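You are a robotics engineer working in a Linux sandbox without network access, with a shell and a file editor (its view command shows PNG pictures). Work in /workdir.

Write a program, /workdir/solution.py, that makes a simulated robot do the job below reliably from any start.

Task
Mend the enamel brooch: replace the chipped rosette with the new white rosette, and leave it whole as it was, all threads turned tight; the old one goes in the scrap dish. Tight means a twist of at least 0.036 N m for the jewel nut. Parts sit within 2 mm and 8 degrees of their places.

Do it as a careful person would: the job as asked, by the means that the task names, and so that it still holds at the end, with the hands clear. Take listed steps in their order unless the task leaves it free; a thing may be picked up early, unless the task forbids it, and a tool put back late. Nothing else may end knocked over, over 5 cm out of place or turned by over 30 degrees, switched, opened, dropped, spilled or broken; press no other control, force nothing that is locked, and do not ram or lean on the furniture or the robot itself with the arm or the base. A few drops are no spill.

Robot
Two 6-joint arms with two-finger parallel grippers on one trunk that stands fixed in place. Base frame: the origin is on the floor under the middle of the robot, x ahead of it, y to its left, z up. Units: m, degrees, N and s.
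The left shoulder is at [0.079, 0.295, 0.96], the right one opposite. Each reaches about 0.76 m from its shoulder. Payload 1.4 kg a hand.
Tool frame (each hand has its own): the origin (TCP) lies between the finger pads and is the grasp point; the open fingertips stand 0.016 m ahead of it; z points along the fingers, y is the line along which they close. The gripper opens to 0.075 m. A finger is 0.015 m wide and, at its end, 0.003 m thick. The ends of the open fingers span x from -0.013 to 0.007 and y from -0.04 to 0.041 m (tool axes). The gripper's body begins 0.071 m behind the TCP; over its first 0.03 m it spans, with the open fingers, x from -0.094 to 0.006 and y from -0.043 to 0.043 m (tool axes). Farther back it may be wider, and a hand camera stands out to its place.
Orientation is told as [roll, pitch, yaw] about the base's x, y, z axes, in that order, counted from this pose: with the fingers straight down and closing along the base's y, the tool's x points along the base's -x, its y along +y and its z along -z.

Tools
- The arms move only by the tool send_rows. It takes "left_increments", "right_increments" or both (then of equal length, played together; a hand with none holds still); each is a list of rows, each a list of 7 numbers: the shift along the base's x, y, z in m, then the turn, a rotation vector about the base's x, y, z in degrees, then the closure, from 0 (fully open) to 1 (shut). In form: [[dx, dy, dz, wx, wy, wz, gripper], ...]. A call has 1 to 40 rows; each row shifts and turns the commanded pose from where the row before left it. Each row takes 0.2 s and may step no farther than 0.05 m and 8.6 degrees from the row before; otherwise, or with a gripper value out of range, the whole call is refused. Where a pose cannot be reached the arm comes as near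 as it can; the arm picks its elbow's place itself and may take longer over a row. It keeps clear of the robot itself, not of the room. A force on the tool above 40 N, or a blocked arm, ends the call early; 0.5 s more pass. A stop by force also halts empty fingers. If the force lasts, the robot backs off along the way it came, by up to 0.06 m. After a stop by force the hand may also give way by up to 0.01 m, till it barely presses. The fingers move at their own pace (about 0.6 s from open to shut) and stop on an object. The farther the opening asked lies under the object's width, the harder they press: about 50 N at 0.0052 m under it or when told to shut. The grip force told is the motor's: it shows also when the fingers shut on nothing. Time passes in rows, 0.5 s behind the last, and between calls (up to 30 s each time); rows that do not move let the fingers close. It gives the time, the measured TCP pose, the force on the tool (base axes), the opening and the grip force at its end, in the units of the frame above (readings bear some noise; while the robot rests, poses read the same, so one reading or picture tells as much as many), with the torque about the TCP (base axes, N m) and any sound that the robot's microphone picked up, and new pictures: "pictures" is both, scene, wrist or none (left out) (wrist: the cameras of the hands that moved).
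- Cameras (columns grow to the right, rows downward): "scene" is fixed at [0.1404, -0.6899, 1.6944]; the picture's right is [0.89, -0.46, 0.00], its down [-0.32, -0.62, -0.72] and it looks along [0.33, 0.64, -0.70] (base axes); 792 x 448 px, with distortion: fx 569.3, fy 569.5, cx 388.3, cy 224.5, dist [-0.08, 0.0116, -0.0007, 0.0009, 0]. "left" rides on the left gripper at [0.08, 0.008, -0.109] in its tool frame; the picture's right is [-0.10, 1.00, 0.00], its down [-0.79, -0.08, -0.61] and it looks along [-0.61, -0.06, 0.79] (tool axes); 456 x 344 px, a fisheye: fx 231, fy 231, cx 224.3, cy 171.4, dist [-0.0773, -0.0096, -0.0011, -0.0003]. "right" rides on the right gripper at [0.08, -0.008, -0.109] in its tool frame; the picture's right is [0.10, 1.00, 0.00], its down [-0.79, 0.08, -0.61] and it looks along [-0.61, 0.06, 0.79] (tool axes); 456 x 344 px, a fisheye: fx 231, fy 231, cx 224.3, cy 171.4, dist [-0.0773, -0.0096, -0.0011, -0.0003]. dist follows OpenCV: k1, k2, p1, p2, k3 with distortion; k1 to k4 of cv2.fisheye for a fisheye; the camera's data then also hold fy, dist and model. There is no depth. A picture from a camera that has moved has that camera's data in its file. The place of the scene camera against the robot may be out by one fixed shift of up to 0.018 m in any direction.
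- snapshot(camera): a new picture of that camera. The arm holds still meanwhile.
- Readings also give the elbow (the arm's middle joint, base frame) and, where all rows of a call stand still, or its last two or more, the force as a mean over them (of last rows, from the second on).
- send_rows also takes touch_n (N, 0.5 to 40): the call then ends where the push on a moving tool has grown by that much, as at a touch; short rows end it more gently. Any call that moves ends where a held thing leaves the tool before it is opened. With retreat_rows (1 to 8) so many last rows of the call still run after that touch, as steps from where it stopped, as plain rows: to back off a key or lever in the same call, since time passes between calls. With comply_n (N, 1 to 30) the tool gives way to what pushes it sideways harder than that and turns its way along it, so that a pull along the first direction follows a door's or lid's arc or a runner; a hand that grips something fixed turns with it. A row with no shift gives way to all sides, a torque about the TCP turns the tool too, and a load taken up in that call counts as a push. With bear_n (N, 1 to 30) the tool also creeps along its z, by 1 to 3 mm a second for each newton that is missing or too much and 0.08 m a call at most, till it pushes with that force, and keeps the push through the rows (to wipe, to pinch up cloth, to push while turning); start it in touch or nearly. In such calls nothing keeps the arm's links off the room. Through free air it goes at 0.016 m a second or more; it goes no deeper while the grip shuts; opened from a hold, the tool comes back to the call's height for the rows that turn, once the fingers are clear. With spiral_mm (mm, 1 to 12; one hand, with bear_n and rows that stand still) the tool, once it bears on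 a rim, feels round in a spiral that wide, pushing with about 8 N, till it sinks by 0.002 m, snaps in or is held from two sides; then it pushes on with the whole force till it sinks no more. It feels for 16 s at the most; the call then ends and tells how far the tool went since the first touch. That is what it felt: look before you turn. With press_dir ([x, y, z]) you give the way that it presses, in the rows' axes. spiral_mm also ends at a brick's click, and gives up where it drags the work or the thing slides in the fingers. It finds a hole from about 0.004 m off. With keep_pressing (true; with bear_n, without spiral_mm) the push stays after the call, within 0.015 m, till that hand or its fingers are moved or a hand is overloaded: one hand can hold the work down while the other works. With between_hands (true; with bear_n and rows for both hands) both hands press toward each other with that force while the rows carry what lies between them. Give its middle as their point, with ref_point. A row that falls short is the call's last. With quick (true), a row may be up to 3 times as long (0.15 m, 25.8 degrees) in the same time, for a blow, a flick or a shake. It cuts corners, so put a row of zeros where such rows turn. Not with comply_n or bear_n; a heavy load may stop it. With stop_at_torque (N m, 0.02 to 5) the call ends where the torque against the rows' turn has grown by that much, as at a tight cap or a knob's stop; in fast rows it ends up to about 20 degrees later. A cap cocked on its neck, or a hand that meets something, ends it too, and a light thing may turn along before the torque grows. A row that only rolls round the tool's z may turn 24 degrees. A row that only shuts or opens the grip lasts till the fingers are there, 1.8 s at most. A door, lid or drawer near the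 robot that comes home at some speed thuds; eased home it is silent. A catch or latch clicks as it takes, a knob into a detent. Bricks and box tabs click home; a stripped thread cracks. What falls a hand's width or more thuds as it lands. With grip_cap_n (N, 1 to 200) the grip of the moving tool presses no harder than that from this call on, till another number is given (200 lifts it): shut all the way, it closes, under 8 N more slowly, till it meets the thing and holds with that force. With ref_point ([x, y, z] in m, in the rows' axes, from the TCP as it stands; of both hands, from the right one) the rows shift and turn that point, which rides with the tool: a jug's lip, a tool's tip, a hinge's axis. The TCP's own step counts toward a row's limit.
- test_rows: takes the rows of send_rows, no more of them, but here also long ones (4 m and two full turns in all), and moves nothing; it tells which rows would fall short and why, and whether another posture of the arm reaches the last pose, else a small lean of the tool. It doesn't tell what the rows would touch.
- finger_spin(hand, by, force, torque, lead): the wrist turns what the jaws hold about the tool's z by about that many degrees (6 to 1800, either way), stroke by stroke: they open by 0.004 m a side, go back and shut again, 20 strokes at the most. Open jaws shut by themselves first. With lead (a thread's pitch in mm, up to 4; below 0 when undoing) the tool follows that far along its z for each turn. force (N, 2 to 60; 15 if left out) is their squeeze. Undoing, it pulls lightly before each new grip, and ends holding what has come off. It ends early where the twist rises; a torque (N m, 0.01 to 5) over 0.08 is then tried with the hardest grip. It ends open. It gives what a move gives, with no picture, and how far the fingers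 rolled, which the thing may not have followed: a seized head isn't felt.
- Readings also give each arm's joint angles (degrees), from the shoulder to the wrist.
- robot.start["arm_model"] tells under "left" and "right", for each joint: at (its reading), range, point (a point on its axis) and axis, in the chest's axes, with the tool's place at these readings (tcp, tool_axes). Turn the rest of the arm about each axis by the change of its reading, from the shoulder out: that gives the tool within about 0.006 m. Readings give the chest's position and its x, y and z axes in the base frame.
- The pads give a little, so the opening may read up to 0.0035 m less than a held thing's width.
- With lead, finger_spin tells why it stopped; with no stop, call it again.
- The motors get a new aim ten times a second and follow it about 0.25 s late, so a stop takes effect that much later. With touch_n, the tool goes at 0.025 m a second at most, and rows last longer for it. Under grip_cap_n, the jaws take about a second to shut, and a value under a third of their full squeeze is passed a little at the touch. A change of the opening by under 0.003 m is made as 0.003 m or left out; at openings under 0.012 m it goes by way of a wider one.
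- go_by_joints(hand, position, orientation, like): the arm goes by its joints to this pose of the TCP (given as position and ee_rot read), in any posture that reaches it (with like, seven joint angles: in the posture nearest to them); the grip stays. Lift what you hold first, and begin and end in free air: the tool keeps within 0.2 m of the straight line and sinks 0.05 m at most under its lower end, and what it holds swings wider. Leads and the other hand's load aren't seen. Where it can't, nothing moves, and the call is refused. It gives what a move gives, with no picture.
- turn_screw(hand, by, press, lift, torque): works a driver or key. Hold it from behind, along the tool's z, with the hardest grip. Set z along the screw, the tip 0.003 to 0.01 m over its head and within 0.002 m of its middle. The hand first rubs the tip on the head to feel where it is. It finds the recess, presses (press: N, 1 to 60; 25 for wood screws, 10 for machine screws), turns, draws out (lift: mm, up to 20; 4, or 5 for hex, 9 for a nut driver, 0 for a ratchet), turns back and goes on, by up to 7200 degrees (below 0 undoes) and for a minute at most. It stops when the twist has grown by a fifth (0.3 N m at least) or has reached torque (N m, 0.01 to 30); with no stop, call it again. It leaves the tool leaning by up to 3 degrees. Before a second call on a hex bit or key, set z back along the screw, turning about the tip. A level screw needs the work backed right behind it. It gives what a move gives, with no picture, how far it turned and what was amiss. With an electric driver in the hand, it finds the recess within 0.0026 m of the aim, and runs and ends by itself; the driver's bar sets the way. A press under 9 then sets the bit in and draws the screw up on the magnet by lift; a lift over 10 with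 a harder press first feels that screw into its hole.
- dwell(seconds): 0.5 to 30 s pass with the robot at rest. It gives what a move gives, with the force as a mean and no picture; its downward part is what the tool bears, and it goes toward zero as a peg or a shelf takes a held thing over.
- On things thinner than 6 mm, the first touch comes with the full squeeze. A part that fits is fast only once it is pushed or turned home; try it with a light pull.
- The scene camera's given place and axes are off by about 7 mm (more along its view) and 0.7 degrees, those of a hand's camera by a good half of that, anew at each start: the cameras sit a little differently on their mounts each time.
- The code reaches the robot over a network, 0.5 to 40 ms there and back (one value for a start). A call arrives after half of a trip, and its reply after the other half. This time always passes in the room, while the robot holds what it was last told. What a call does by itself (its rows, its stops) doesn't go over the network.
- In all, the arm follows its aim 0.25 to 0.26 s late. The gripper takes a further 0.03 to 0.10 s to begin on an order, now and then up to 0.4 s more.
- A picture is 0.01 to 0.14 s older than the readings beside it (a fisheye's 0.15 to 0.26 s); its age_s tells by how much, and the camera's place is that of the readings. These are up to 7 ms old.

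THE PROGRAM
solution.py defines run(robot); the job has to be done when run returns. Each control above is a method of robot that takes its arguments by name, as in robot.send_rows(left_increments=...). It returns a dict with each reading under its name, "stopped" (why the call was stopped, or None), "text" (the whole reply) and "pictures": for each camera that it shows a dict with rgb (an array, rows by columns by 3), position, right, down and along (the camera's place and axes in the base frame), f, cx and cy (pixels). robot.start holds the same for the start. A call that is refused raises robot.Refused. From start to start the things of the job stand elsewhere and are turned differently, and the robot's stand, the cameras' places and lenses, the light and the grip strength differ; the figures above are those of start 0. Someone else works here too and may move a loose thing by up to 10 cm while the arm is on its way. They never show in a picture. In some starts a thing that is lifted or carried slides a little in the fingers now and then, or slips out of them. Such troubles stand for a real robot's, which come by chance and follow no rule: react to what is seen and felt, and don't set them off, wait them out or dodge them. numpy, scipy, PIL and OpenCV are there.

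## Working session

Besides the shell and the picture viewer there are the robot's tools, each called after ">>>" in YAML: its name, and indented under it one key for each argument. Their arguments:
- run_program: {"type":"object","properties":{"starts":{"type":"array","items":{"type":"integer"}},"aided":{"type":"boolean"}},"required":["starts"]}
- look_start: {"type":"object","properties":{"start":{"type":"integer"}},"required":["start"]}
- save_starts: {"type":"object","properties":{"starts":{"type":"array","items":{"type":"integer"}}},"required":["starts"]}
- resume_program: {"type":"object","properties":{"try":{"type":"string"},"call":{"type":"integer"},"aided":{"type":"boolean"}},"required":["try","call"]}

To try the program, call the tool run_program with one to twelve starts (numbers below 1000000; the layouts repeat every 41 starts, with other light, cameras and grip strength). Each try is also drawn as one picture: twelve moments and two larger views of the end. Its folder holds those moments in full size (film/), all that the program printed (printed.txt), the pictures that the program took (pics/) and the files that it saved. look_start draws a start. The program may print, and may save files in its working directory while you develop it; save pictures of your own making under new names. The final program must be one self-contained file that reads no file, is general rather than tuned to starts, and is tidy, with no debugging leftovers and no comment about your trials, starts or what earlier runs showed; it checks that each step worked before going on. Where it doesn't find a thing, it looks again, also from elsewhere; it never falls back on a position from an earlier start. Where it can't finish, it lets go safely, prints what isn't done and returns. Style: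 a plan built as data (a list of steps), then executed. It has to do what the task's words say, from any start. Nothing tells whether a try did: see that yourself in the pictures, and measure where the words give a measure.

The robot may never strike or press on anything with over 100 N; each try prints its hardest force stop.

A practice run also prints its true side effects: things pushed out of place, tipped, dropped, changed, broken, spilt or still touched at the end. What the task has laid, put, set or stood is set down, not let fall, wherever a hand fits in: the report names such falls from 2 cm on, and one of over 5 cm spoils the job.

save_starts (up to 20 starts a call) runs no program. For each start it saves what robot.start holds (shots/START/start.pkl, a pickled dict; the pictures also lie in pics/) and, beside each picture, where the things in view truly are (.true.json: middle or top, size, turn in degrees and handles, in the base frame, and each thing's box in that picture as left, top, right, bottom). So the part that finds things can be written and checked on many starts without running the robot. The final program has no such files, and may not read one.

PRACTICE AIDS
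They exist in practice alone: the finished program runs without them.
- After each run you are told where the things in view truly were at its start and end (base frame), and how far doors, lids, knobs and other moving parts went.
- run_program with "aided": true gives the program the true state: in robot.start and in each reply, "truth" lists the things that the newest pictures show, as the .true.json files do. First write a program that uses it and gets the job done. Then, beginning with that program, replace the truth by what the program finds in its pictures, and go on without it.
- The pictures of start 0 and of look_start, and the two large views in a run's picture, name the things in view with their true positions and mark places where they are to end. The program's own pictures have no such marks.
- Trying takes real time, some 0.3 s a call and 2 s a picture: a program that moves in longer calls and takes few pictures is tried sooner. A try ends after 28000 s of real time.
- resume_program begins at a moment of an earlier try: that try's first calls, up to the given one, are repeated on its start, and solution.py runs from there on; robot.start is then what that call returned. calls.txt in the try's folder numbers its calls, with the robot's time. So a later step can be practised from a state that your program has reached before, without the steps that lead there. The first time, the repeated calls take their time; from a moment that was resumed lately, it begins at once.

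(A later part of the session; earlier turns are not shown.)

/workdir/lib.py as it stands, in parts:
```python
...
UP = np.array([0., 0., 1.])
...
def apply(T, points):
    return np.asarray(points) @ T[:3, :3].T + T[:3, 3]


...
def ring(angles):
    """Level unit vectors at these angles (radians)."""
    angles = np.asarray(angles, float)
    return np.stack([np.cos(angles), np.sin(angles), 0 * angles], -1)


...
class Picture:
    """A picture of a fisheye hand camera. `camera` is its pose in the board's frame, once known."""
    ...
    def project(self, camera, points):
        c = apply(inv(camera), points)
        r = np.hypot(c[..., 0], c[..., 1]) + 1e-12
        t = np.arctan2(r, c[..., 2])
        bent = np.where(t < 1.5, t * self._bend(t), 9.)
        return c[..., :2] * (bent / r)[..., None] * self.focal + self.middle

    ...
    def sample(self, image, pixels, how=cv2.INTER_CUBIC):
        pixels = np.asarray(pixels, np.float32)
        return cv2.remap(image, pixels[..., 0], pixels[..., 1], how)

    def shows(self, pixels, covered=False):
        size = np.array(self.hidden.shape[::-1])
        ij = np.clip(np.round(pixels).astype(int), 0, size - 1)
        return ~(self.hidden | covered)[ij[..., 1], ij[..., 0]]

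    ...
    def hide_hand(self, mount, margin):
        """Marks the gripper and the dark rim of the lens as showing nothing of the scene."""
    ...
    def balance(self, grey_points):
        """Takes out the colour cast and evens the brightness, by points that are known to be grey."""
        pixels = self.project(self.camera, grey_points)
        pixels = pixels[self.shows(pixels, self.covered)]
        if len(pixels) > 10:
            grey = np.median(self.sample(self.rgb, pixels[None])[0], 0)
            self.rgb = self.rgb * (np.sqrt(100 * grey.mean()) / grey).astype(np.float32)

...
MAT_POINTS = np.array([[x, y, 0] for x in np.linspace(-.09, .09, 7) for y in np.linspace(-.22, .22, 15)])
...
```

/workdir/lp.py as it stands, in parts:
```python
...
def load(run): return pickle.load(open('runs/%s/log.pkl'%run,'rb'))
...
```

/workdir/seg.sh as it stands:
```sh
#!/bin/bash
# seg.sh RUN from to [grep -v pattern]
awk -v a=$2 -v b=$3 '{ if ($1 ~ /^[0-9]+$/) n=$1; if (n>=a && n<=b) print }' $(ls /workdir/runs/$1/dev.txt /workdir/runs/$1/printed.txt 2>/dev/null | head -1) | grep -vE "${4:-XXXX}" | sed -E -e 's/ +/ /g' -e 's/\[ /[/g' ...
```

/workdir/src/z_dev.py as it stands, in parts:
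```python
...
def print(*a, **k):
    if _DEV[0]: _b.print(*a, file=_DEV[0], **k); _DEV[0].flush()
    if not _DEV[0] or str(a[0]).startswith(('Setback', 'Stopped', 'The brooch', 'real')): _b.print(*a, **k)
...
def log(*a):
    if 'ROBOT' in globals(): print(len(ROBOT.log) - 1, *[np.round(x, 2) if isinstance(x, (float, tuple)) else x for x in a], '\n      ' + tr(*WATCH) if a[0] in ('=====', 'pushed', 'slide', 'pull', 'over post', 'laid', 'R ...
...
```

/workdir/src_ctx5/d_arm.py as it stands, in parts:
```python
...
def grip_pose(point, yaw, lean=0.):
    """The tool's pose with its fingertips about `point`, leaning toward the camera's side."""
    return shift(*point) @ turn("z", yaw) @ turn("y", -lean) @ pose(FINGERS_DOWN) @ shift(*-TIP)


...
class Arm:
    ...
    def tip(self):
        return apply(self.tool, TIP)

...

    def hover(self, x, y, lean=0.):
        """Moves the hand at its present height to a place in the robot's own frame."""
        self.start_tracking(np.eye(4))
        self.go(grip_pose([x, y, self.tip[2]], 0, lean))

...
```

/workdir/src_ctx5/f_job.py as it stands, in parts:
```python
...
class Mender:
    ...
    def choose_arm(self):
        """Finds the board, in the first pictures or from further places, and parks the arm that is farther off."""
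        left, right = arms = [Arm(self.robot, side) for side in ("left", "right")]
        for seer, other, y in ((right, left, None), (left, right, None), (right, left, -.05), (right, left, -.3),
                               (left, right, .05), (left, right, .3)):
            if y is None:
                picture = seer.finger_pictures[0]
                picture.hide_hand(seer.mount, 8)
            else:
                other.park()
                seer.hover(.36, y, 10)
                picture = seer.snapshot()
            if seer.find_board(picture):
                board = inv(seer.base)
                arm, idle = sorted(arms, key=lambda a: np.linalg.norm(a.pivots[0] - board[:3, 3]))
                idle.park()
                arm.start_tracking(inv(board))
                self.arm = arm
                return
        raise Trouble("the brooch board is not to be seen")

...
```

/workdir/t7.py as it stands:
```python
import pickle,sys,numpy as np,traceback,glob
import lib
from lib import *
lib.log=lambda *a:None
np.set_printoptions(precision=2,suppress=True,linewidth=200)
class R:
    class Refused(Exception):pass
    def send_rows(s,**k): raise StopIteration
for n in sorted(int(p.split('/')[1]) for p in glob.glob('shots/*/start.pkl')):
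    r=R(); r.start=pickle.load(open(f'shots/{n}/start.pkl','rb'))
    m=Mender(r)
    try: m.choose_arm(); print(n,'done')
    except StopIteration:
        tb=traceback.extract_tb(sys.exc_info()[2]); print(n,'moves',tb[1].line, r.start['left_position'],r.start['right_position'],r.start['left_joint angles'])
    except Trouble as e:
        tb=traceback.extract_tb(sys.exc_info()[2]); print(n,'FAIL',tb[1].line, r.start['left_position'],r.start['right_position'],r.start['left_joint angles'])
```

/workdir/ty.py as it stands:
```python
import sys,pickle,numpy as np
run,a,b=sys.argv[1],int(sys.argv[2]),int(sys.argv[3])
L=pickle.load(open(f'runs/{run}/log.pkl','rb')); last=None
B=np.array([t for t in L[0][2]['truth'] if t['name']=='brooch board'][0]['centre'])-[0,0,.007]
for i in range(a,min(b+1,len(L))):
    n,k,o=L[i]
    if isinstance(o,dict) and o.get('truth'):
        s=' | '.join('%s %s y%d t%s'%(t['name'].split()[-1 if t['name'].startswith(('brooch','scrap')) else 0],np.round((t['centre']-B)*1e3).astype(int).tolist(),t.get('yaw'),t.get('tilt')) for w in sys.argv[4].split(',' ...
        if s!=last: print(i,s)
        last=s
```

```bash
cd /workdir && python3 - <<'E'
s=open('src/d_arm.py').read()
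s=s.replace('''    def hover(self, x, y, lean=0.):''','''    def hover(self, x, y):''').replace('''grip_pose([x, y, self.tip[2]], 0, lean))''','''grip_pose([x, y, self.tip[2]], 0, 12))''')
open('src/d_arm.py','w').write(s)
s=open('src/f_job.py').read()
s=s.replace("seer.hover(.36, y, 10)","seer.hover(.36, y)")
open('src/f_job.py','w').write(s)
E
./build.sh; python3 t7.py | cut -c1-30 | tr '\n' ';'; echo; ./seg.sh 026_start15 545 720 "miss|fit back|TEXT" 170 | head -150
```

```text
0 moves idle.park() [0.3292, 0;1 moves idle.park() [0.2708, 0;2 moves idle.park() [0.3042, 0;3 moves idle.park() [0.3029, 0;4 moves idle.park() [0.3026, 0;5 moves idle.park() [0.29, 0.1;6 moves idle.park() [0.3057, 0;7 moves idle.park() [0.2693, 0;8 moves idle.park() [0.3035, 0;9 moves idle.park() [0.2405, 0;10 moves idle.park() [0.2984, ;11 moves idle.park() [0.2885, ;12 moves idle.park() [0.3084, ;13 moves idle.park() [0.2606, ;14 moves idle.park() [0.2995, ;15 moves idle.park() [0.3145, ;16 moves idle.park() [0.2717, ;17 moves idle.park() [0.2915, ;18 moves idle.park() [0.286, 0;19 moves idle.park() [0.2579, ;20 moves idle.park() [0.2951, ;21 moves idle.park() [0.2843, ;22 moves idle.park() [0.294, 0;23 moves idle.park() [0.304, 0;24 moves idle.park() [0.3266, ;25 moves idle.park() [0.3015, ;26 moves idle.park() [0.2648, ;27 moves idle.park() [0.2692, ;28 moves idle.park() [0.2668, ;29 moves idle.park() [0.2714, ;30 moves idle.park() [0.2941, ;31 moves idle.park() [0.2663, ;32 moves idle.park() [0.2582, ;33 moves idle.park() [0.3135, ;34 moves idle.park() [0.3065, ;35 moves idle.park() [0.286, 0;36 moves idle.park() [0.319, 0;37 moves idle.park() [0.3181, ;38 moves idle.park() [0.2675, ;39 moves idle.park() [0.2591, ;40 moves idle.park() [0.2928, ;41 moves idle.park() [0.294, 0;43 moves idle.park()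 [0.3066, ;84 moves idle.park() [0.2967, ;
545 look True 1.00 tip [2.44 -1.02 71.99] tilt 1.8 yaw -25.3 open 38.3 jump [-0.35 -0.07 -0.97] 
545 fit yellow rosette [0.56 -0.54 38.19] yaw 35.0 tilt 0.1 share 0.963 
545 laid True [-0.22 0.38 11.2 ] -0.43 
 jewel [60 44 6] y-12 t0 | yellow [1 -1 41] y-85 t0 | pink [1 -1 35] y-87 t0 | chipped [23 -95 7] y-97 t0 | new [1 -1 30] y-89 t0 | back [-11 -1 32] y-90 t0
545 ===== screw_on jewel nut 
 jewel [60 44 6] y-12 t0 | yellow [1 -1 41] y-85 t0 | pink [1 -1 35] y-87 t0 | chipped [23 -95 7] y-97 t0 | new [1 -1 30] y-89 t0 | back [-11 -1 32] y-90 t0
545 fit jewel nut [60.33 44.26 0. ] yaw 179.5 tilt 0.0 share 1.000 
545 take jewel nut -15.0 10 
548 look True 1.00 tip [61.09 44.53 73.01] tilt 10.2 yaw -14.7 open 30.7 jump [0.59 1.24 -0.27] 
550 look True 1.00 tip [60.57 44.72 28.93] tilt 10.1 yaw -14.7 open 30.7 jump [0.49 -0.17 0.2 ] 
550 fit jewel nut [60.03 44.27 -0. ] yaw 179.5 tilt 0.0 share 1.000 
552 look True 1.00 tip [59.39 44.38 25.06] tilt 9.7 yaw -15.0 open 30.7 jump [-0. -0.4 0.14] 
552 fit jewel nut [60.26 44.16 0. ] yaw 179.5 tilt 0.0 share 0.964 
561 look True 1.00 tip [59. 43.63 5.99] tilt 8.9 yaw -15.1 open 30.7 jump [0.72 -1.43 -0.01] 
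561 fit jewel nut [60.03 44.18 -0. ] yaw 179.5 tilt 0.0 share 1.000 
565 look True 1.00 tip [60.63 44.43 4.63] tilt 9.1 yaw -14.9 open 30.7 jump [-0.5 -0. -0.86] 
565 fit jewel nut [59.98 44.41 0. ] yaw 179.5 tilt 0.0 share 0.964 
568 look True 1.00 tip [60.29 44.24 4.02] tilt 9.1 yaw -14.6 open 30.7 jump [0.01 0.15 -0.1 ] 
568 fit jewel nut [59.92 44.2 0.01] yaw 179.5 tilt 0.0 share 1.000 
570 look True 1.00 tip [60.35 44.26 4.06] tilt 9.0 yaw -14.6 open 13.0 jump [0.05 -0.26 0.12] 
570 fit jewel nut [59.83 44.24 0. ] yaw 179.5 tilt 0.0 share 1.000 
573 look True 1.00 tip [2.52 -0.91 74.76] tilt 9.3 yaw -0.5 open 13.0 jump [0.3 -0.47 -0.12] 
573 fit jewel nut [2.04 -1.1 70.71] yaw -166.4 tilt 0.3 share 1.000 in hand [1.13 -0.2 3.92] 
585 look True 1.00 tip [1.57 0.04 54.76] tilt 7.9 yaw -0.0 open 13.0 jump [0.14 0.37 0.74] 
585 fit jewel nut [1.08 -0.07 50.71] yaw -165.8 tilt 1.5 share 1.000 in hand [1.03 -0.19 3.94] 
585 over post [0 0] 
 jewel [1 -1 57] y3 t1 | yellow [1 -1 41] y-85 t0 | pink [1 -1 35] y-87 t0 | chipped [23 -95 7] y-97 t0 | new [1 -1 30] y-89 t0 | back [-11 -1 32] y-90 t0
590 look True 1.00 tip [1.48 -0.05 51.05] tilt 8.1 yaw 0.0 open 12.5 jump [-0.35 -0.17 0.03] 
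590 fit jewel nut [2.7 -0.58 47.01] yaw -165.8 tilt 1.3 share 1.000 in hand [-0.65 -0.59 4.17] 
590 pushed [2.7 -0.58 47.01] 
 jewel [1 -1 55] y21 t2 | yellow [1 0 42] y-91 t2 | pink [1 0 36] y-91 t2 | chipped [23 -95 7] y-97 t0 | new [0 0 31] y-89 t2 | back [-11 -1 34] y-88 t2
591 TURN -117.4 gone -117.0 screwed 117 tip [-0.3 -0.36 50.17] F [-1.2 0.7 -1. ] T [-0.05 -0.02 0.01] open 12.5 grip 11.8 cmd-q [-0.05 0.03 0.07 -0.64 0.68 -0.19] None 
592 look True 1.00 tip [-0.33 -0.46 50.4 ] tilt 8.9 yaw -117.0 open 12.5 jump [-0.06 0.01 -0.21] 
592 fit jewel nut [-1.12 -1.46 46.38] yaw 77.2 tilt 0.3 share 0.923 in hand [-0.61 -0.28 4.16] 
592 fit pink rosette [-0.58 -0.09 32.57] yaw 25.7 tilt 0.1 share 0.909 
596 look True 0.99 tip [-0.23 -0.5 54.6 ] tilt 9.0 yaw -116.9 open 12.5 jump [-0.15 -0.15 0.09] 
596 fit jewel nut [-1.12 -1.32 50.57] yaw 77.3 tilt 0.4 share 0.929 in hand [-0.49 -0.47 4.15] 
596 fit pink rosette [-2.05 -2.66 32.61] yaw 26.3 tilt 0.1 share 0.969 
596 fit pink rosette [-0.4 -0.08 36.7 ] yaw 26.3 tilt 0.3 share 0.970 
596 pull 4.19 [2.96 0.12] 
 jewel [0 0 58] y-96 t1 | yellow [0 0 45] y-93 t1 | pink [0 0 40] y-93 t1 | chipped [23 -95 7] y-97 t0 | new [0 0 34] y-91 t1 | back [-11 0 37] y-91 t1
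601 look True 0.99 tip [0.04 0.08 50.09] tilt 9.5 yaw -117.3 open 12.5 jump [1.2 0.21 0.16] 
601 fit jewel nut [-0.76 -0.82 46.08] yaw 76.8 tilt 0.4 share 0.923 in hand [-0.5 -0.32 4.14] 
602 ===== tighten jewel nut 
 jewel [0 0 54] y-97 t0 | yellow [0 0 41] y-93 t0 | pink [0 1 35] y-94 t0 | chipped [23 -95 7] y-97 t0 | new [0 1 30] y-92 t0 | back [-11 0 32] y-91 t0
605 look True 1.00 tip [-4.32 -1.12 50.32] tilt 10.3 yaw 62.0 open 35.7 jump [0.48 -0.67 -0.3 ] 
608 look True 1.00 tip [1.51 1.99 50.38] tilt 10.6 yaw 63.1 open 35.7 jump [-1.39 -0.31 0.32] 
610 look True 1.00 tip [0.64 0.86 50.42] tilt 10.1 yaw 62.6 open 35.7 jump [0.41 0.01 -0.18] 
612 TURN -180.0 gone -179.7 screwed 297 tip [0.53 0.04 50.3 ] F [-2.3 1.1 0. ] T [-0.04 -0.06 0. ] open 12.5 grip 14.5 cmd-q [0.09 0.18 -0.21 0.18 0.7 0. ] None 
615 look True 0.99 tip [-0.06 -1.52 51.4 ] tilt 10.1 yaw 61.7 open 36.5 jump [0.04 -0.24 -0.26] 
618 look True 0.99 tip [0.71 1.17 49.6 ] tilt 10.1 yaw 62.3 open 36.5 jump [-0.24 -0.17 0.01] 
620 TURN -180.0 gone -179.6 screwed 476 tip [1.35 -0.17 49.53] F [-1. 0. -0.7] T [0. -0.05 0.05] open 12.5 grip 17.1 cmd-q [0.11 -0.21 0.39 -0.33 0.61 -0.02] None 
623 look True 1.00 tip [0.73 -1.81 49.98] tilt 10.1 yaw 61.8 open 36.5 jump [0.91 -0.16 -0.38] 
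625 look True 1.00 tip [0.37 1.47 49.97] tilt 10.1 yaw 62.4 open 36.5 jump [-0.69 0.86 0.36] 
627 look True 1.00 tip [0.47 0.52 50.03] tilt 9.9 yaw 62.9 open 36.5 jump [0.47 -0.2 -0.4 ] 
629 TURN -180.0 gone -179.5 screwed 656 tip [0.91 0.05 50.03] F [0.2 -0.2 -0.1] T [-0.01 -0.03 0.06] open 12.5 grip 16.2 cmd-q [0.22 -0.15 0.4 -0.28 0.88 -0.06] None 
632 look True 1.00 tip [-1.47 -0.23 49.44] tilt 10.1 yaw 61.8 open 36.5 jump [0.02 0.23 0.29] 
634 look True 1.00 tip [1.11 0.31 49.36] tilt 10.6 yaw 62.2 open 36.5 jump [0.06 -0.05 -0.1 ] 
636 TURN -180.0 gone -179.7 screwed 836 tip [0.42 0.14 51.64] F [-0.5 0.4 -0.2] T [-0.04 0.02 -0.01] open 12.5 grip 16.3 cmd-q [0.14 0.14 0.65 -0.78 0.84 0.03] None 
639 look True 0.99 tip [-1.21 -1.23 52.96] tilt 9.7 yaw 62.0 open 36.5 jump [-0.1 -0.11 -0.73] 
645 look True 1.00 tip [1.38 1.45 47.83] tilt 9.8 yaw 62.1 open 36.5 jump [0.01 0.1 0.62] 
650 look True 1.00 tip [0.49 0.44 49.44] tilt 9.4 yaw 62.6 open 36.5 jump [0.27 0.07 -0.37] 
652 TURN -180.0 gone -179.6 screwed 1015 tip [1.22 0.27 49.45] F [0.2 -0.1 0.3] T [0. -0.01 0.01] open 12.5 grip 15.8 cmd-q [0.2 -0.23 0.6 -0.53 0.89 0.03] None 
655 look True 1.00 tip [1.17 -1.2 49.89] tilt 10.1 yaw 61.9 open 36.5 jump [-0.2 -0.56 -0.2 ] 
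657 look True 0.99 tip [1.4 0.64 48.97] tilt 10.2 yaw 61.8 open 36.5 jump [-0.15 -0.3 0.03] 
659 TURN -180.0 gone -179.9 screwed 1195 tip [1.03 -0.16 48.66] F [-0.4 -1.1 -0.6] T [0. 0.02 0. ] open 12.5 grip 16.3 cmd-q [0.12 -0.31 0.59 -0.51 0.86 0.28] None 
662 look True 0.99 tip [0.54 -0.47 48.6 ] tilt 10.1 yaw 61.9 open 36.5 jump [0.22 0.2 -0.02] 
665 look True 0.99 tip [0.88 0.64 48.6 ] tilt 10.4 yaw 61.5 open 36.5 jump [0.2 0.16 -0.05] 
667 TURN -180.0 gone -179.6 screwed 1375 tip [-0.09 -0.12 49.62] F [-2.7 1.6 -0.2] T [-0.02 -0.04 -0.01] open 12.5 grip 16.6 cmd-q [0.24 0.07 0.43 -0.57 1.2 0.1 ] None 
670 look True 0.99 tip [1.99 -2.58 51.2 ] tilt 9.9 yaw 61.8 open 36.5 jump [0.11 -0.98 -1.04] 
673 look True 1.00 tip [0.6 0.91 47.72] tilt 10.7 yaw 62.4 open 36.5 jump [-0.1 0.09 0.37] 
675 TURN -180.0 gone -179.6 screwed 1554 tip [0.97 -0.79 49.95] F [-1.2 -0.7 0.5] T [0. 0.03 0.06] open 12.5 grip 17.0 cmd-q [0.19 0.06 0.68 -0.85 0.91 -0. ] None 
678 look True 0.99 tip [1.65 -2.46 50.3 ] tilt 9.9 yaw 61.8 open 36.5 jump [0.32 -0.3 0.02] 
682 look True 1.00 tip [0.42 0.47 47.56] tilt 10.5 yaw 62.8 open 36.5 jump [0.08 0.19 0.11] 
684 TURN -180.0 gone -179.6 screwed 1734 tip [1.26 -0.38 50.14] F [-0.4 -0.2 -0.3] T [-0.06 0.01 -0.01] open 12.5 grip 16.6 cmd-q [0.21 0.07 0.71 -0.81 1.11 0.03] None 
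687 look True 1.00 tip [0.83 -1.48 51.2 ] tilt 9.9 yaw 61.8 open 36.5 jump [-0.45 -0.24 -0.68] 
691 look True 1.00 tip [0.15 0.44 47.23] tilt 10.3 yaw 63.2 open 36.5 jump [0.53 0.12 0.1 ] 
693 TURN -180.0 gone -179.7 screwed 1914 tip [1.07 -0.04 48.26] F [-0.3 0. -0.1] T [-0.03 -0.01 0.01] open 12.5 grip 10.7 cmd-q [0.14 0. 0.43 -0.45 1.08 0.09] None 
696 look True 1.00 tip [1.16 -0.59 49.22] tilt 10.1 yaw 62.0 open 35.7 jump [-0.63 -0.03 -0.02] 
698 look True 1.00 tip [0.82 0.73 46.99] tilt 10.4 yaw 62.0 open 35.7 jump [0.15 0.3 0.39] 
700 TURN -180.0 gone -179.6 screwed 2093 tip [1.19 -0.43 47.6 ] F [0.8 -0.5 0.1] T [-0.03 0. 0.05] open 12.5 grip 14.5 cmd-q [0.23 -0.06 0.52 -0.55 0.93 0.09] None 
703 look True 1.00 tip [-0.62 -1.02 49.38] tilt 10.1 yaw 61.8 open 36.5 jump [0.06 -0.13 -0.79] 
706 look True 0.99 tip [1.25 -0.33 46.74] tilt 10.5 yaw 61.7 open 36.5 jump [0.05 -0.31 0.36] 
708 STOPPED stopped in row 17 (left hand): the torque grew by the amount asked; the commanded pose is now the measured one
708 TURN -180.0 gone -72.7 screwed 2160 tip [2.51 -0.99 46.33] F [0.3 0.7 0.5] T [0.02 -0.05 -0.05] open 12.5 grip 16.6 cmd-q [-0.07 -0.08 0.75 -0.19 0.12 -0.2 ] stopped 
708 tight? 2160.0 
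 jewel [0 0 50] y11 t0 | yellow [0 0 41] y-101 t0 | pink [0 0 35] y-100 t0 | chipped [23 -95 7] y-97 t0 | new [0 0 30] y-98 t0 | back [-11 0 32] y-91 t0
709 ===== inspect 
 jewel [0 -1 50] y12 t0 | yellow [0 0 41] y-100 t0 | pink [0 0 35] y-100 t0 | chipped [23 -95 7] y-97 t0 | new [0 0 30] y-97 t0 | back [-11 0 32] y-90 t0
711 look True 1.00 tip [3.12 -2.94 73.69] tilt 10.5 yaw -8.8 open 36.5 jump [1.69 0.79 -0.22] 
711 fit new rosette [0.19 -0.32 26.99] yaw -7.5 tilt 0.1 share 1.000 
711 fit pink rosette [0.29 -0.13 32.56] yaw 20.3 tilt 0.1 share 1.000 
711 fit yellow rosette [-0.76 -0.07 38.19] yaw 21.3 tilt 0.0 share 0.925 
711 fit jewel nut [-0.18 -0.48 43.8 ] yaw 76.8 tilt 0.0 share 0.786 
The brooch is mended.
real 1258 cpu 17 calls 713
```

```bash
cd /workdir && python3 ty.py 026_start15 585 712 "jewel,yellow,pink,new,brooch back" | sed 's/ \+/ /g' | cut -c1-170; python3 - <<'E'
import pickle
L=pickle.load(open('/workdir/runs/026_start15/log.pkl','rb'))
for t in L[708][2]['truth']: print(t)
E
```

```text
585 jewel [1, -1, 57] y3 t1 | yellow [1, -1, 41] y-85 t0 | pink [1, -1, 35] y-87 t0 | new [1, -1, 30] y-89 t0 | back [-11, -1, 32] y-90 t0
586 jewel [1, -1, 56] y21 t2 | yellow [1, 0, 42] y-91 t2 | pink [1, 0, 37] y-91 t2 | new [0, 0, 31] y-89 t2 | back [-11, -1, 34] y-88 t2
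587 jewel [1, -1, 55] y21 t2 | yellow [1, 0, 42] y-91 t2 | pink [1, 0, 37] y-91 t2 | new [0, 0, 31] y-89 t2 | back [-11, -1, 34] y-88 t2
588 jewel [1, -1, 55] y21 t2 | yellow [1, 0, 42] y-91 t2 | pink [1, 0, 36] y-91 t2 | new [0, 0, 31] y-89 t2 | back [-11, -1, 34] y-88 t2
591 jewel [0, 0, 54] y-96 t1 | yellow [0, 0, 41] y-94 t1 | pink [0, 0, 36] y-94 t1 | new [0, 0, 30] y-92 t1 | back [-11, 0, 33] y-91 t1
593 jewel [0, 0, 57] y-96 t1 | yellow [0, 0, 44] y-94 t1 | pink [0, 0, 38] y-94 t1 | new [0, 0, 33] y-92 t1 | back [-11, 0, 35] y-91 t1
594 jewel [0, 0, 58] y-96 t1 | yellow [0, 0, 45] y-94 t1 | pink [0, 0, 39] y-94 t1 | new [0, 0, 33] y-92 t1 | back [-11, 0, 36] y-91 t1
595 jewel [0, 0, 58] y-96 t1 | yellow [0, 0, 45] y-93 t1 | pink [0, 0, 40] y-93 t1 | new [0, 0, 34] y-91 t1 | back [-11, 0, 37] y-91 t1
597 jewel [0, 0, 54] y-96 t0 | yellow [0, 0, 41] y-93 t0 | pink [0, 0, 35] y-94 t0 | new [0, 0, 30] y-91 t0 | back [-11, 0, 32] y-91 t0
598 jewel [0, 0, 54] y-97 t0 | yellow [0, 0, 41] y-93 t0 | pink [0, 0, 35] y-94 t0 | new [0, 0, 30] y-92 t0 | back [-11, 0, 32] y-91 t0
599 jewel [0, 0, 54] y-97 t0 | yellow [0, 0, 41] y-93 t0 | pink [0, 0, 35] y-94 t0 | new [0, 1, 30] y-92 t0 | back [-11, 0, 32] y-91 t0
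600 jewel [0, 0, 54] y-97 t0 | yellow [0, 1, 41] y-93 t0 | pink [1, 1, 35] y-94 t0 | new [0, 1, 30] y-92 t0 | back [-11, 0, 32] y-91 t0
602 jewel [0, 0, 54] y-97 t0 | yellow [0, 0, 41] y-93 t0 | pink [0, 1, 35] y-94 t0 | new [0, 1, 30] y-92 t0 | back [-11, 0, 32] y-91 t0
611 jewel [1, 0, 54] y-94 t0 | yellow [1, 0, 41] y-93 t0 | pink [1, 0, 35] y-93 t0 | new [0, 0, 30] y-91 t0 | back [-11, 0, 32] y-90 t0
612 jewel [0, 1, 54] y86 t1 | yellow [0, 1, 41] y-94 t1 | pink [0, 1, 36] y-94 t1 | new [0, 1, 30] y-92 t1 | back [-11, 1, 33] y-91 t1
613 jewel [0, 0, 54] y86 t0 | yellow [0, 1, 41] y-94 t0 | pink [0, 1, 35] y-94 t0 | new [0, 1, 30] y-92 t0 | back [-11, 0, 32] y-91 t0
619 jewel [0, 0, 54] y86 t0 | yellow [0, 0, 41] y-94 t0 | pink [0, 0, 35] y-94 t0 | new [0, 0, 30] y-92 t0 | back [-11, 0, 32] y-91 t0
620 jewel [0, 0, 53] y-94 t1 | yellow [0, 1, 41] y-94 t1 | pink [0, 1, 36] y-95 t1 | new [0, 1, 30] y-92 t1 | back [-11, 1, 33] y-91 t1
621 jewel [0, 0, 53] y-94 t0 | yellow [0, 0, 41] y-94 t0 | pink [0, 1, 35] y-94 t0 | new [0, 1, 30] y-92 t0 | back [-11, 0, 32] y-91 t0
628 jewel [1, 0, 53] y-94 t0 | yellow [0, 0, 41] y-94 t0 | pink [0, 0, 35] y-94 t0 | new [0, 0, 30] y-92 t0 | back [-11, 0, 32] y-90 t0
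629 jewel [0, 1, 53] y87 t1 | yellow [0, 1, 41] y-95 t1 | pink [0, 1, 36] y-95 t1 | new [0, 1, 30] y-93 t1 | back [-11, 1, 33] y-91 t1
630 jewel [0, 0, 53] y87 t0 | yellow [0, 1, 41] y-95 t0 | pink [0, 1, 35] y-95 t0 | new [0, 1, 30] y-92 t0 | back [-11, 0, 32] y-91 t0
635 jewel [1, 0, 53] y87 t1 | yellow [1, 0, 41] y-92 t1 | pink [1, 0, 36] y-93 t1 | new [1, 0, 30] y-90 t1 | back [-11, 0, 33] y-90 t1
636 jewel [0, 1, 56] y-93 t1 | yellow [1, 0, 45] y-93 t1 | pink [1, 0, 39] y-94 t1 | new [0, 0, 33] y-91 t1 | back [-11, 1, 36] y-91 t1
637 jewel [0, 0, 52] y-93 t0 | yellow [1, 0, 41] y-93 t0 | pink [1, 0, 35] y-94 t0 | new [0, 0, 30] y-91 t0 | back [-11, 0, 32] y-91 t0
651 jewel [1, 0, 53] y-95 t0 | yellow [1, 0, 41] y-93 t0 | pink [1, 0, 36] y-93 t0 | new [0, 0, 30] y-91 t0 | back [-11, 0, 33] y-89 t0
652 jewel [1, 1, 53] y86 t1 | yellow [1, 1, 41] y-95 t1 | pink [1, 1, 36] y-95 t1 | new [0, 0, 30] y-93 t1 | back [-11, 0, 33] y-91 t1
653 jewel [0, 0, 52] y86 t0 | yellow [0, 0, 41] y-95 t0 | pink [0, 0, 35] y-95 t0 | new [0, 0, 30] y-93 t0 | back [-11, 0, 32] y-91 t0
658 jewel [1, 0, 52] y85 t1 | yellow [1, -1, 41] y-94 t1 | pink [1, 0, 36] y-94 t1 | new [1, -1, 30] y-92 t1 | back [-10, 0, 33] y-90 t1
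659 jewel [0, 1, 52] y-95 t1 | yellow [1, 0, 41] y-95 t1 | pink [1, 0, 36] y-96 t1 | new [1, 0, 30] y-93 t1 | back [-11, 1, 33] y-91 t1
660 jewel [0, 0, 52] y-95 t0 | yellow [1, 0, 41] y-95 t0 | pink [1, 0, 35] y-96 t0 | new [1, 0, 30] y-93 t0 | back [-11, 0, 32] y-91 t0
666 jewel [1, 0, 52] y-94 t0 | yellow [1, 0, 41] y-95 t0 | pink [1, 0, 36] y-95 t0 | new [1, 0, 30] y-93 t0 | back [-11, 0, 33] y-90 t0
667 jewel [0, 1, 54] y86 t1 | yellow [1, 1, 43] y-96 t1 | pink [1, 1, 38] y-97 t1 | new [0, 0, 32] y-95 t1 | back [-11, 1, 35] y-91 t1
668 jewel [0, 0, 51] y86 t0 | yellow [0, 0, 41] y-96 t0 | pink [0, 0, 35] y-97 t0 | new [0, 0, 30] y-95 t0 | back [-11, 0, 32] y-91 t0
674 jewel [1, 0, 52] y86 t0 | yellow [0, 0, 41] y-96 t0 | pink [1, 0, 35] y-97 t0 | new [0, 0, 30] y-94 t0 | back [-11, 0, 33] y-91 t0
675 jewel [0, 1, 54] y-93 t1 | yellow [0, 1, 44] y-96 t1 | pink [0, 1, 38] y-97 t1 | new [0, 0, 32] y-95 t1 | back [-11, 1, 35] y-91 t1
676 jewel [0, 0, 51] y-93 t0 | yellow [0, 0, 41] y-96 t0 | pink [0, 0, 35] y-97 t0 | new [0, 0, 30] y-95 t0 | back [-11, 0, 32] y-91 t0
683 jewel [1, 0, 51] y-94 t0 | yellow [0, 0, 41] y-96 t0 | pink [1, 0, 36] y-97 t0 | new [0, 0, 30] y-94 t0 | back [-11, 0, 32] y-90 t0
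684 jewel [0, 1, 54] y86 t1 | yellow [0, 1, 44] y-97 t1 | pink [0, 1, 38] y-98 t1 | new [0, 1, 33] y-96 t1 | back [-11, 1, 35] y-91 t1
685 jewel [0, 0, 51] y87 t0 | yellow [0, 1, 41] y-97 t0 | pink [0, 1, 35] y-98 t0 | new [0, 1, 30] y-96 t0 | back [-11, 0, 32] y-91 t0
692 jewel [1, 0, 51] y87 t0 | yellow [1, 0, 41] y-97 t0 | pink [1, 0, 36] y-97 t0 | new [1, 0, 30] y-95 t0 | back [-11, 0, 33] y-91 t0
693 jewel [0, 1, 51] y-93 t1 | yellow [1, 0, 42] y-98 t1 | pink [1, 1, 36] y-98 t1 | new [0, 0, 31] y-96 t1 | back [-11, 1, 33] y-91 t1
694 jewel [0, 0, 50] y-93 t0 | yellow [1, 0, 41] y-98 t0 | pink [1, 0, 35] y-98 t0 | new [0, 0, 30] y-96 t0 | back [-11, 0, 32] y-91 t0
699 jewel [0, 0, 51] y-96 t0 | yellow [1, 0, 41] y-97 t0 | pink [1, 0, 36] y-98 t0 | new [0, 0, 30] y-96 t0 | back [-11, 0, 33] y-89 t0
700 jewel [0, 1, 51] y84 t1 | yellow [1, 1, 42] y-100 t1 | pink [0, 1, 37] y-100 t1 | new [0, 1, 31] y-98 t1 | back [-11, 1, 34] y-91 t1
701 jewel [0, 0, 50] y84 t0 | yellow [0, 0, 41] y-99 t0 | pink [0, 0, 35] y-100 t0 | new [0, 0, 30] y-98 t0 | back [-11, 0, 32] y-91 t0
707 jewel [1, -1, 51] y84 t1 | yellow [1, 0, 41] y-99 t1 | pink [0, 0, 36] y-100 t1 | new [0, 0, 30] y-97 t1 | back [-11, 0, 33] y-90 t1
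708 jewel [0, 0, 50] y11 t0 | yellow [0, 0, 41] y-101 t0 | pink [0, 0, 35] y-100 t0 | new [0, 0, 30] y-98 t0 | back [-11, 0, 32] y-91 t0
709 jewel [0, -1, 50] y12 t0 | yellow [0, 0, 41] y-100 t0 | pink [0, 0, 35] y-100 t0 | new [0, 0, 30] y-97 t0 | back [-11, 0, 32] y-90 t0
{'name': 'new white rosette', 'centre': [0.408, 0.13, 0.789], 'size': [0.058, 0.058, 0.006], 'yaw': -98.0, 'tilt': 0, 'foot_top_z': [0.786, 0.792]}
{'name': 'pink rosette', 'centre': [0.408, 0.13, 0.794], 'size': [0.043, 0.04, 0.006], 'yaw': -100.0, 'tilt': 0, 'foot_top_z': [0.791, 0.797]}
{'name': 'yellow rosette', 'centre': [0.408, 0.13, 0.8], 'size': [0.029, 0.027, 0.006], 'yaw': -101.0, 'tilt': 0, 'foot_top_z': [0.797, 0.803]}
{'name': 'jewel nut', 'centre': [0.408, 0.13, 0.809], 'size': [0.014, 0.014, 0.012], 'yaw': 11.0, 'tilt': 0, 'foot_top_z': [0.803, 0.815]}
{'name': 'chipped rosette', 'centre': [0.431, 0.035, 0.766], 'size': [0.058, 0.058, 0.006], 'yaw': -97.0, 'tilt': 0, 'foot_top_z': [0.763, 0.769]}
{'name': 'scrap dish', 'top': [0.426, 0.033, 0.763], 'size': [0.1, 0.09], 'yaw': 178.0}
{'name': 'brooch back', 'centre': [0.397, 0.13, 0.791], 'size': [0.054, 0.055, 0.033], 'yaw': -91.0, 'tilt': 0, 'foot_top_z': [0.775, 0.808]}
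{'name': 'brooch board', 'centre': [0.408, 0.13, 0.766], 'size': [0.5, 0.22, 0.033], 'yaw': -90.0, 'tilt': 0, 'foot_top_z': [0.75, 0.783]}
{'name': 'scrap dish', 'centre': [0.426, 0.033, 0.768], 'size': [0.11, 0.1, 0.018], 'yaw': -92.0, 'tilt': 0, 'foot_top_z': [0.759, 0.777]}
{'name': 'brooch leaflet', 'centre': [0.634, 0.088, 0.883], 'size': [0.42, 0.193, 0.265], 'yaw': -89.0, 'tilt': 0, 'foot_top_z': [0.75, 1.015]}
{'name': 'orange earring card', 'centre': [0.58, 0.35, 0.753], 'size': [0.052, 0.072, 0.006], 'yaw': -85.0, 'tilt': 0, 'foot_top_z': [0.75, 0.756]}
{'name': 'scarf', 'centre': [0.464, -0.444, 0.773], 'corners': [[0.491, -0.54, 0.762], [0.533, -0.346, 0.765], [0.406, -0.328, 0.782], [0.386, -0.552, 0.791]], 'top_z': 0.816, 'own_corners': [[0.435, -0.471, 0.755], [0.385, -0.53, 0.797], [0.397, -0.358, 0.75], [0.499, -0.341, 0.75]], 'lies_open': 0.23}
{'name': 'green earring card', 'centre': [0.75, 0.35, 0.753], 'size': [0.052, 0.072, 0.006], 'yaw': -88.0, 'tilt': 0, 'foot_top_z': [0.75, 0.756]}
{'name': 'padded mailer', 'centre': [0.63, -0.22, 0.757], 'size': [0.13, 0.17, 0.014], 'yaw': -88.0, 'tilt': 0, 'foot_top_z': [0.75, 0.764]}
{'name': 'thank you card', 'centre': [0.65, 0.475, 0.75], 'size': [0.127, 0.076, 0.001], 'yaw': -94.0, 'tilt': 0, 'foot_top_z': [0.75, 0.751]}
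{'name': 'bracelet sleeve', 'centre': [0.646, -0.365, 0.756], 'size': [0.08, 0.149, 0.012], 'yaw': -90.0, 'tilt': 0, 'foot_top_z': [0.75, 0.762]}
```

```bash
cd /workdir && for s in 2 7 15 16 24; do echo "## $s"; grep -B3 -A1 -E "^[0-9]+ pull" runs/026_start$s/printed.txt | grep -v "^--" | sed -E -e 's/ +/ /g' -e 's/\[ /[/g' -e 's/ \| chipped.* \| back/ back/' -e 's/ \| board.*//' -e 's/yaw.*share/sh/' | cut -c1-120 | head -24; done; python3 - <<'E'
import pickle,glob,json
ys=[]
for p in sorted(glob.glob('/workdir/shots/*/pics/*scene.true.json')):
    T=json.load(open(p)); T=T if isinstance(T,list) else T.get('things',T)
    ys+=[t['yaw'] for t in T if t['name'].startswith('new')]
print(sorted(ys))
E
```

```text
## 2
217 fit back [0.5 0.4 26.98] sh 0.968 
217 fit pink rosette [0.18 -0.31 32.52] sh 1.000 
217 fit pink rosette [-1.99 -3.26 38.08] sh 0.641 
217 pull 5.61 [0.27 3.53] 
 jewel [-1 -2 61] y-10 t2 | yellow [0 -1 41] y-83 t0 | pink [-1 -1 35] y-83 t0 back [-12 -1 32] y-90 t0
## 7
187 fit back [0.94 -0.84 27. ] sh 0.583 
187 fit pink rosette [0.15 -0.69 32.53] sh 1.000 
187 fit pink rosette [2.43 -3.3 37.19] sh 0.757 
187 pull 4.74 [0.13 2.06] 
 jewel [7 -3 63] y7 t2 | yellow [0 -1 41] y-86 t0 | pink [0 -1 35] y-86 t0 back [-11 -1 32] y-90 t0
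## 15
170 fit back [0.84 -0.02 26.99] sh 0.968 
170 fit pink rosette [0.18 -0.7 32.53] sh 0.853 
170 fit pink rosette [-1.44 -3.19 36.44] sh 0.686 
170 pull 3.95 [0.21 2.61] 
 jewel [0 -4 62] y-12 t1 | yellow [0 -1 41] y-89 t0 | pink [0 -1 35] y-89 t0 back [-11 -1 32] y-90 t0
596 fit back [-0.66 -0.64 27.02] sh 0.625 
596 fit pink rosette [-2.05 -2.66 32.61] sh 0.969 
596 fit pink rosette [-0.4 -0.08 36.7 ] sh 0.970 
596 pull 4.19 [2.96 0.12] 
 jewel [0 0 58] y-96 t1 | yellow [0 0 45] y-93 t1 | pink [0 0 40] y-93 t1 back [-11 0 37] y-91 t1
## 16
206 fit back [2.84 -0.39 26.99] sh 0.583 
206 fit pink rosette [0.42 -0.65 32.53] sh 0.909 
206 fit pink rosette [0.99 -1.43 33.77] sh 0.879 
206 pull 1.26 [2.19 0.83] 
 jewel [0 -1 55] y5 t1 | yellow [0 -1 42] y-91 t1 | pink [0 -1 37] y-88 t1 back [-11 0 34] y-90 t1
238 fit back [2.82 -0.47 26.98] sh 0.542 
238 fit pink rosette [0.9 -1. 32.5] sh 1.000 
238 fit pink rosette [3.05 -3.41 36.82] sh 0.743 
238 pull 4.37 [0.1 1.47] 
 jewel [3 -2 59] y125 t0 | yellow [0 0 41] y-91 t0 | pink [0 -1 35] y-88 t0 back [-11 -1 32] y-90 t0
265 fit back [2.56 -0.36 26.98] sh 0.542 
265 fit pink rosette [0.7 -0.49 32.52] sh 0.875 
265 fit pink rosette [2.54 -2.54 36.34] sh 0.656 
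265 pull 3.88 [0.41 1.32] 
 jewel [3 -8 60] y-137 t1 | yellow [0 -1 41] y-81 t0 | pink [0 0 35] y-83 t0 back [-11 -1 32] y-89 t0
## 24
412 fit back [0.73 0.52 26.97] sh 0.939 
412 fit pink rosette [0.6 -0.11 32.52] sh 0.947 
412 fit pink rosette [-2.59 -2.56 36.96] sh 0.615 
412 pull 4.51 [0.06 4.21] 
 jewel [1 -1 62] y-76 t1 | yellow [1 -1 41] y-77 t0 | pink [0 -1 35] y-81 t0 back [-11 -1 32] y-89 t0
[-80.0, -80.0, -80.0, -80.0, -80.0, -80.0, -80.0, -80.0, -80.0, -80.0, -80.0, -80.0, -80.0, -80.0, -80.0, -80.0, -80.0, -80.0, -80.0, -80.0, -80.0, -80.0, -80.0, -80.0, -80.0, -80.0, -80.0, -80.0, -80.0, -80.0, -80.0, -80.0, -80.0, -80.0, -80.0, -80.0, -80.0, -80.0, -80.0, -80.0, -80.0, -80.0, -80.0, -80.0]
```

```bash
cd /workdir && cat > t8.py <<'E'
import sys,pickle,numpy as np,cv2
from lib import *
np.set_printoptions(precision=2,suppress=True,linewidth=200)
for run in ['026_start2','026_start7','026_start15','026_start16','026_start24']:
    L=pickle.load(open(f'runs/{run}/log.pkl','rb')); N=[(n,k) for n,a,k in pickle.load(open(f'runs/{run}/notes.pkl','rb')) if a[0]=='look']
    C={}
    for n,k in N[:150:2]:
        o=L[n][2]; side=[s for s in o['pictures'] if s!='scene'][0]; P=Picture(o['pictures'][side],o.get(side+'_gripper_width',.05)); P.camera=k['camera']; P.hide_hand(k['mount'],4); P.balance(MAT_POINTS)
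        for name,pts in (('jewel nut',.002*ring(np.arange(6))+.011*UP),('pink rosette',.0175*ring(np.arange(6)*np.pi/3)+.0037*UP),('yellow rosette',.011*ring(np.arange(6)*np.pi/3)+.0037*UP),('new rosette',.025*ring(np.arange(8)*np.pi/4)+.0037*UP),('wood',None)):
            if name=='wood': uv=P.project(P.camera,np.array([[.107,y,-.0013] for y in np.linspace(-.1,.1,6)]))
            else:
                T=k['things'][name]
                if T is None: continue
                uv=P.project(P.camera,apply(T,pts))
            uv=uv[P.shows(uv)]
            if len(uv)>3: C.setdefault(name,[]).append(np.median(P.sample(P.rgb,uv[None])[0],0))
    print(run)
    for name,c in C.items():
        c=np.array(c); ch=c/c.sum(1,keepdims=True); print('  %-15s'%name,np.median(c,0).round(),np.percentile(ch,10,0),np.median(ch,0),np.percentile(ch,90,0))
E
python3 t8.py
```

```text
026_start2
  jewel nut       [148.  49.  47.] [0.49 0.18 0.18] [0.58 0.21 0.21] [0.63 0.26 0.25]
  pink rosette    [178.  69.  99.] [0.47 0.18 0.27] [0.51 0.2  0.29] [0.54 0.23 0.31]
  yellow rosette  [185. 144.  34.] [0.47 0.38 0.03] [0.5 0.4 0.1] [0.54 0.42 0.14]
  new rosette     [225. 222. 213.] [0.34 0.33 0.31] [0.34 0.34 0.32] [0.35 0.34 0.33]
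  wood            [200. 168. 119.] [0.41 0.34 0.24] [0.41 0.35 0.24] [0.42 0.35 0.25]
026_start7
  jewel nut       [155.  53.  53.] [0.46 0.18 0.19] [0.6 0.2 0.2] [0.63 0.28 0.25]
  pink rosette    [162.  59.  90.] [0.45 0.17 0.27] [0.51 0.19 0.29] [0.54 0.23 0.32]
  yellow rosette  [177. 141.  44.] [0.47 0.36 0.05] [0.48 0.41 0.11] [0.54 0.42 0.15]
  new rosette     [201. 200. 190.] [0.34 0.34 0.32] [0.34 0.34 0.32] [0.34 0.34 0.33]
  wood            [189. 159. 115.] [0.4  0.34 0.25] [0.41 0.34 0.25] [0.41 0.35 0.25]
026_start15
  jewel nut       [162.  55.  54.] [0.49 0.17 0.18] [0.58 0.21 0.21] [0.64 0.26 0.25]
  pink rosette    [187.  73. 106.] [0.46 0.18 0.26] [0.51 0.21 0.29] [0.53 0.22 0.32]
  yellow rosette  [161. 125.  37.] [0.44 0.35 0.02] [0.5  0.39 0.11] [0.56 0.41 0.21]
  new rosette     [212. 205. 194.] [0.34 0.33 0.31] [0.35 0.34 0.32] [0.35 0.34 0.33]
  wood            [194. 160. 115.] [0.41 0.34 0.24] [0.41 0.34 0.24] [0.42 0.35 0.25]
026_start16
  jewel nut       [182.  54.  57.] [0.5  0.14 0.16] [0.61 0.2  0.2 ] [0.71 0.26 0.24]
  pink rosette    [190.  83. 125.] [0.4  0.19 0.29] [0.47 0.21 0.32] [0.51 0.25 0.36]
  yellow rosette  [183. 147.  32.] [0.41 0.38 0.02] [0.51 0.41 0.09] [0.53 0.44 0.16]
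  new rosette     [196. 201. 214.] [0.32 0.33 0.34] [0.32 0.33 0.35] [0.33 0.33 0.36]
  wood            [193. 184. 131.] [0.36 0.34 0.25] [0.38 0.36 0.26] [0.4  0.37 0.27]
026_start24
  jewel nut       [123.  56.  56.] [0.51 0.2  0.21] [0.56 0.22 0.22] [0.59 0.25 0.24]
  pink rosette    [162.  66.  90.] [0.49 0.19 0.28] [0.51 0.2  0.28] [0.52 0.22 0.3 ]
  yellow rosette  [152. 115.  40.] [0.47 0.37 0.11] [0.49 0.38 0.13] [0.5  0.41 0.15]
  new rosette     [208. 205. 195.] [0.34 0.33 0.32] [0.34 0.34 0.32] [0.35 0.34 0.32]
  wood            [189. 156. 112.] [0.4  0.34 0.24] [0.41 0.34 0.24] [0.42 0.34 0.26]
```

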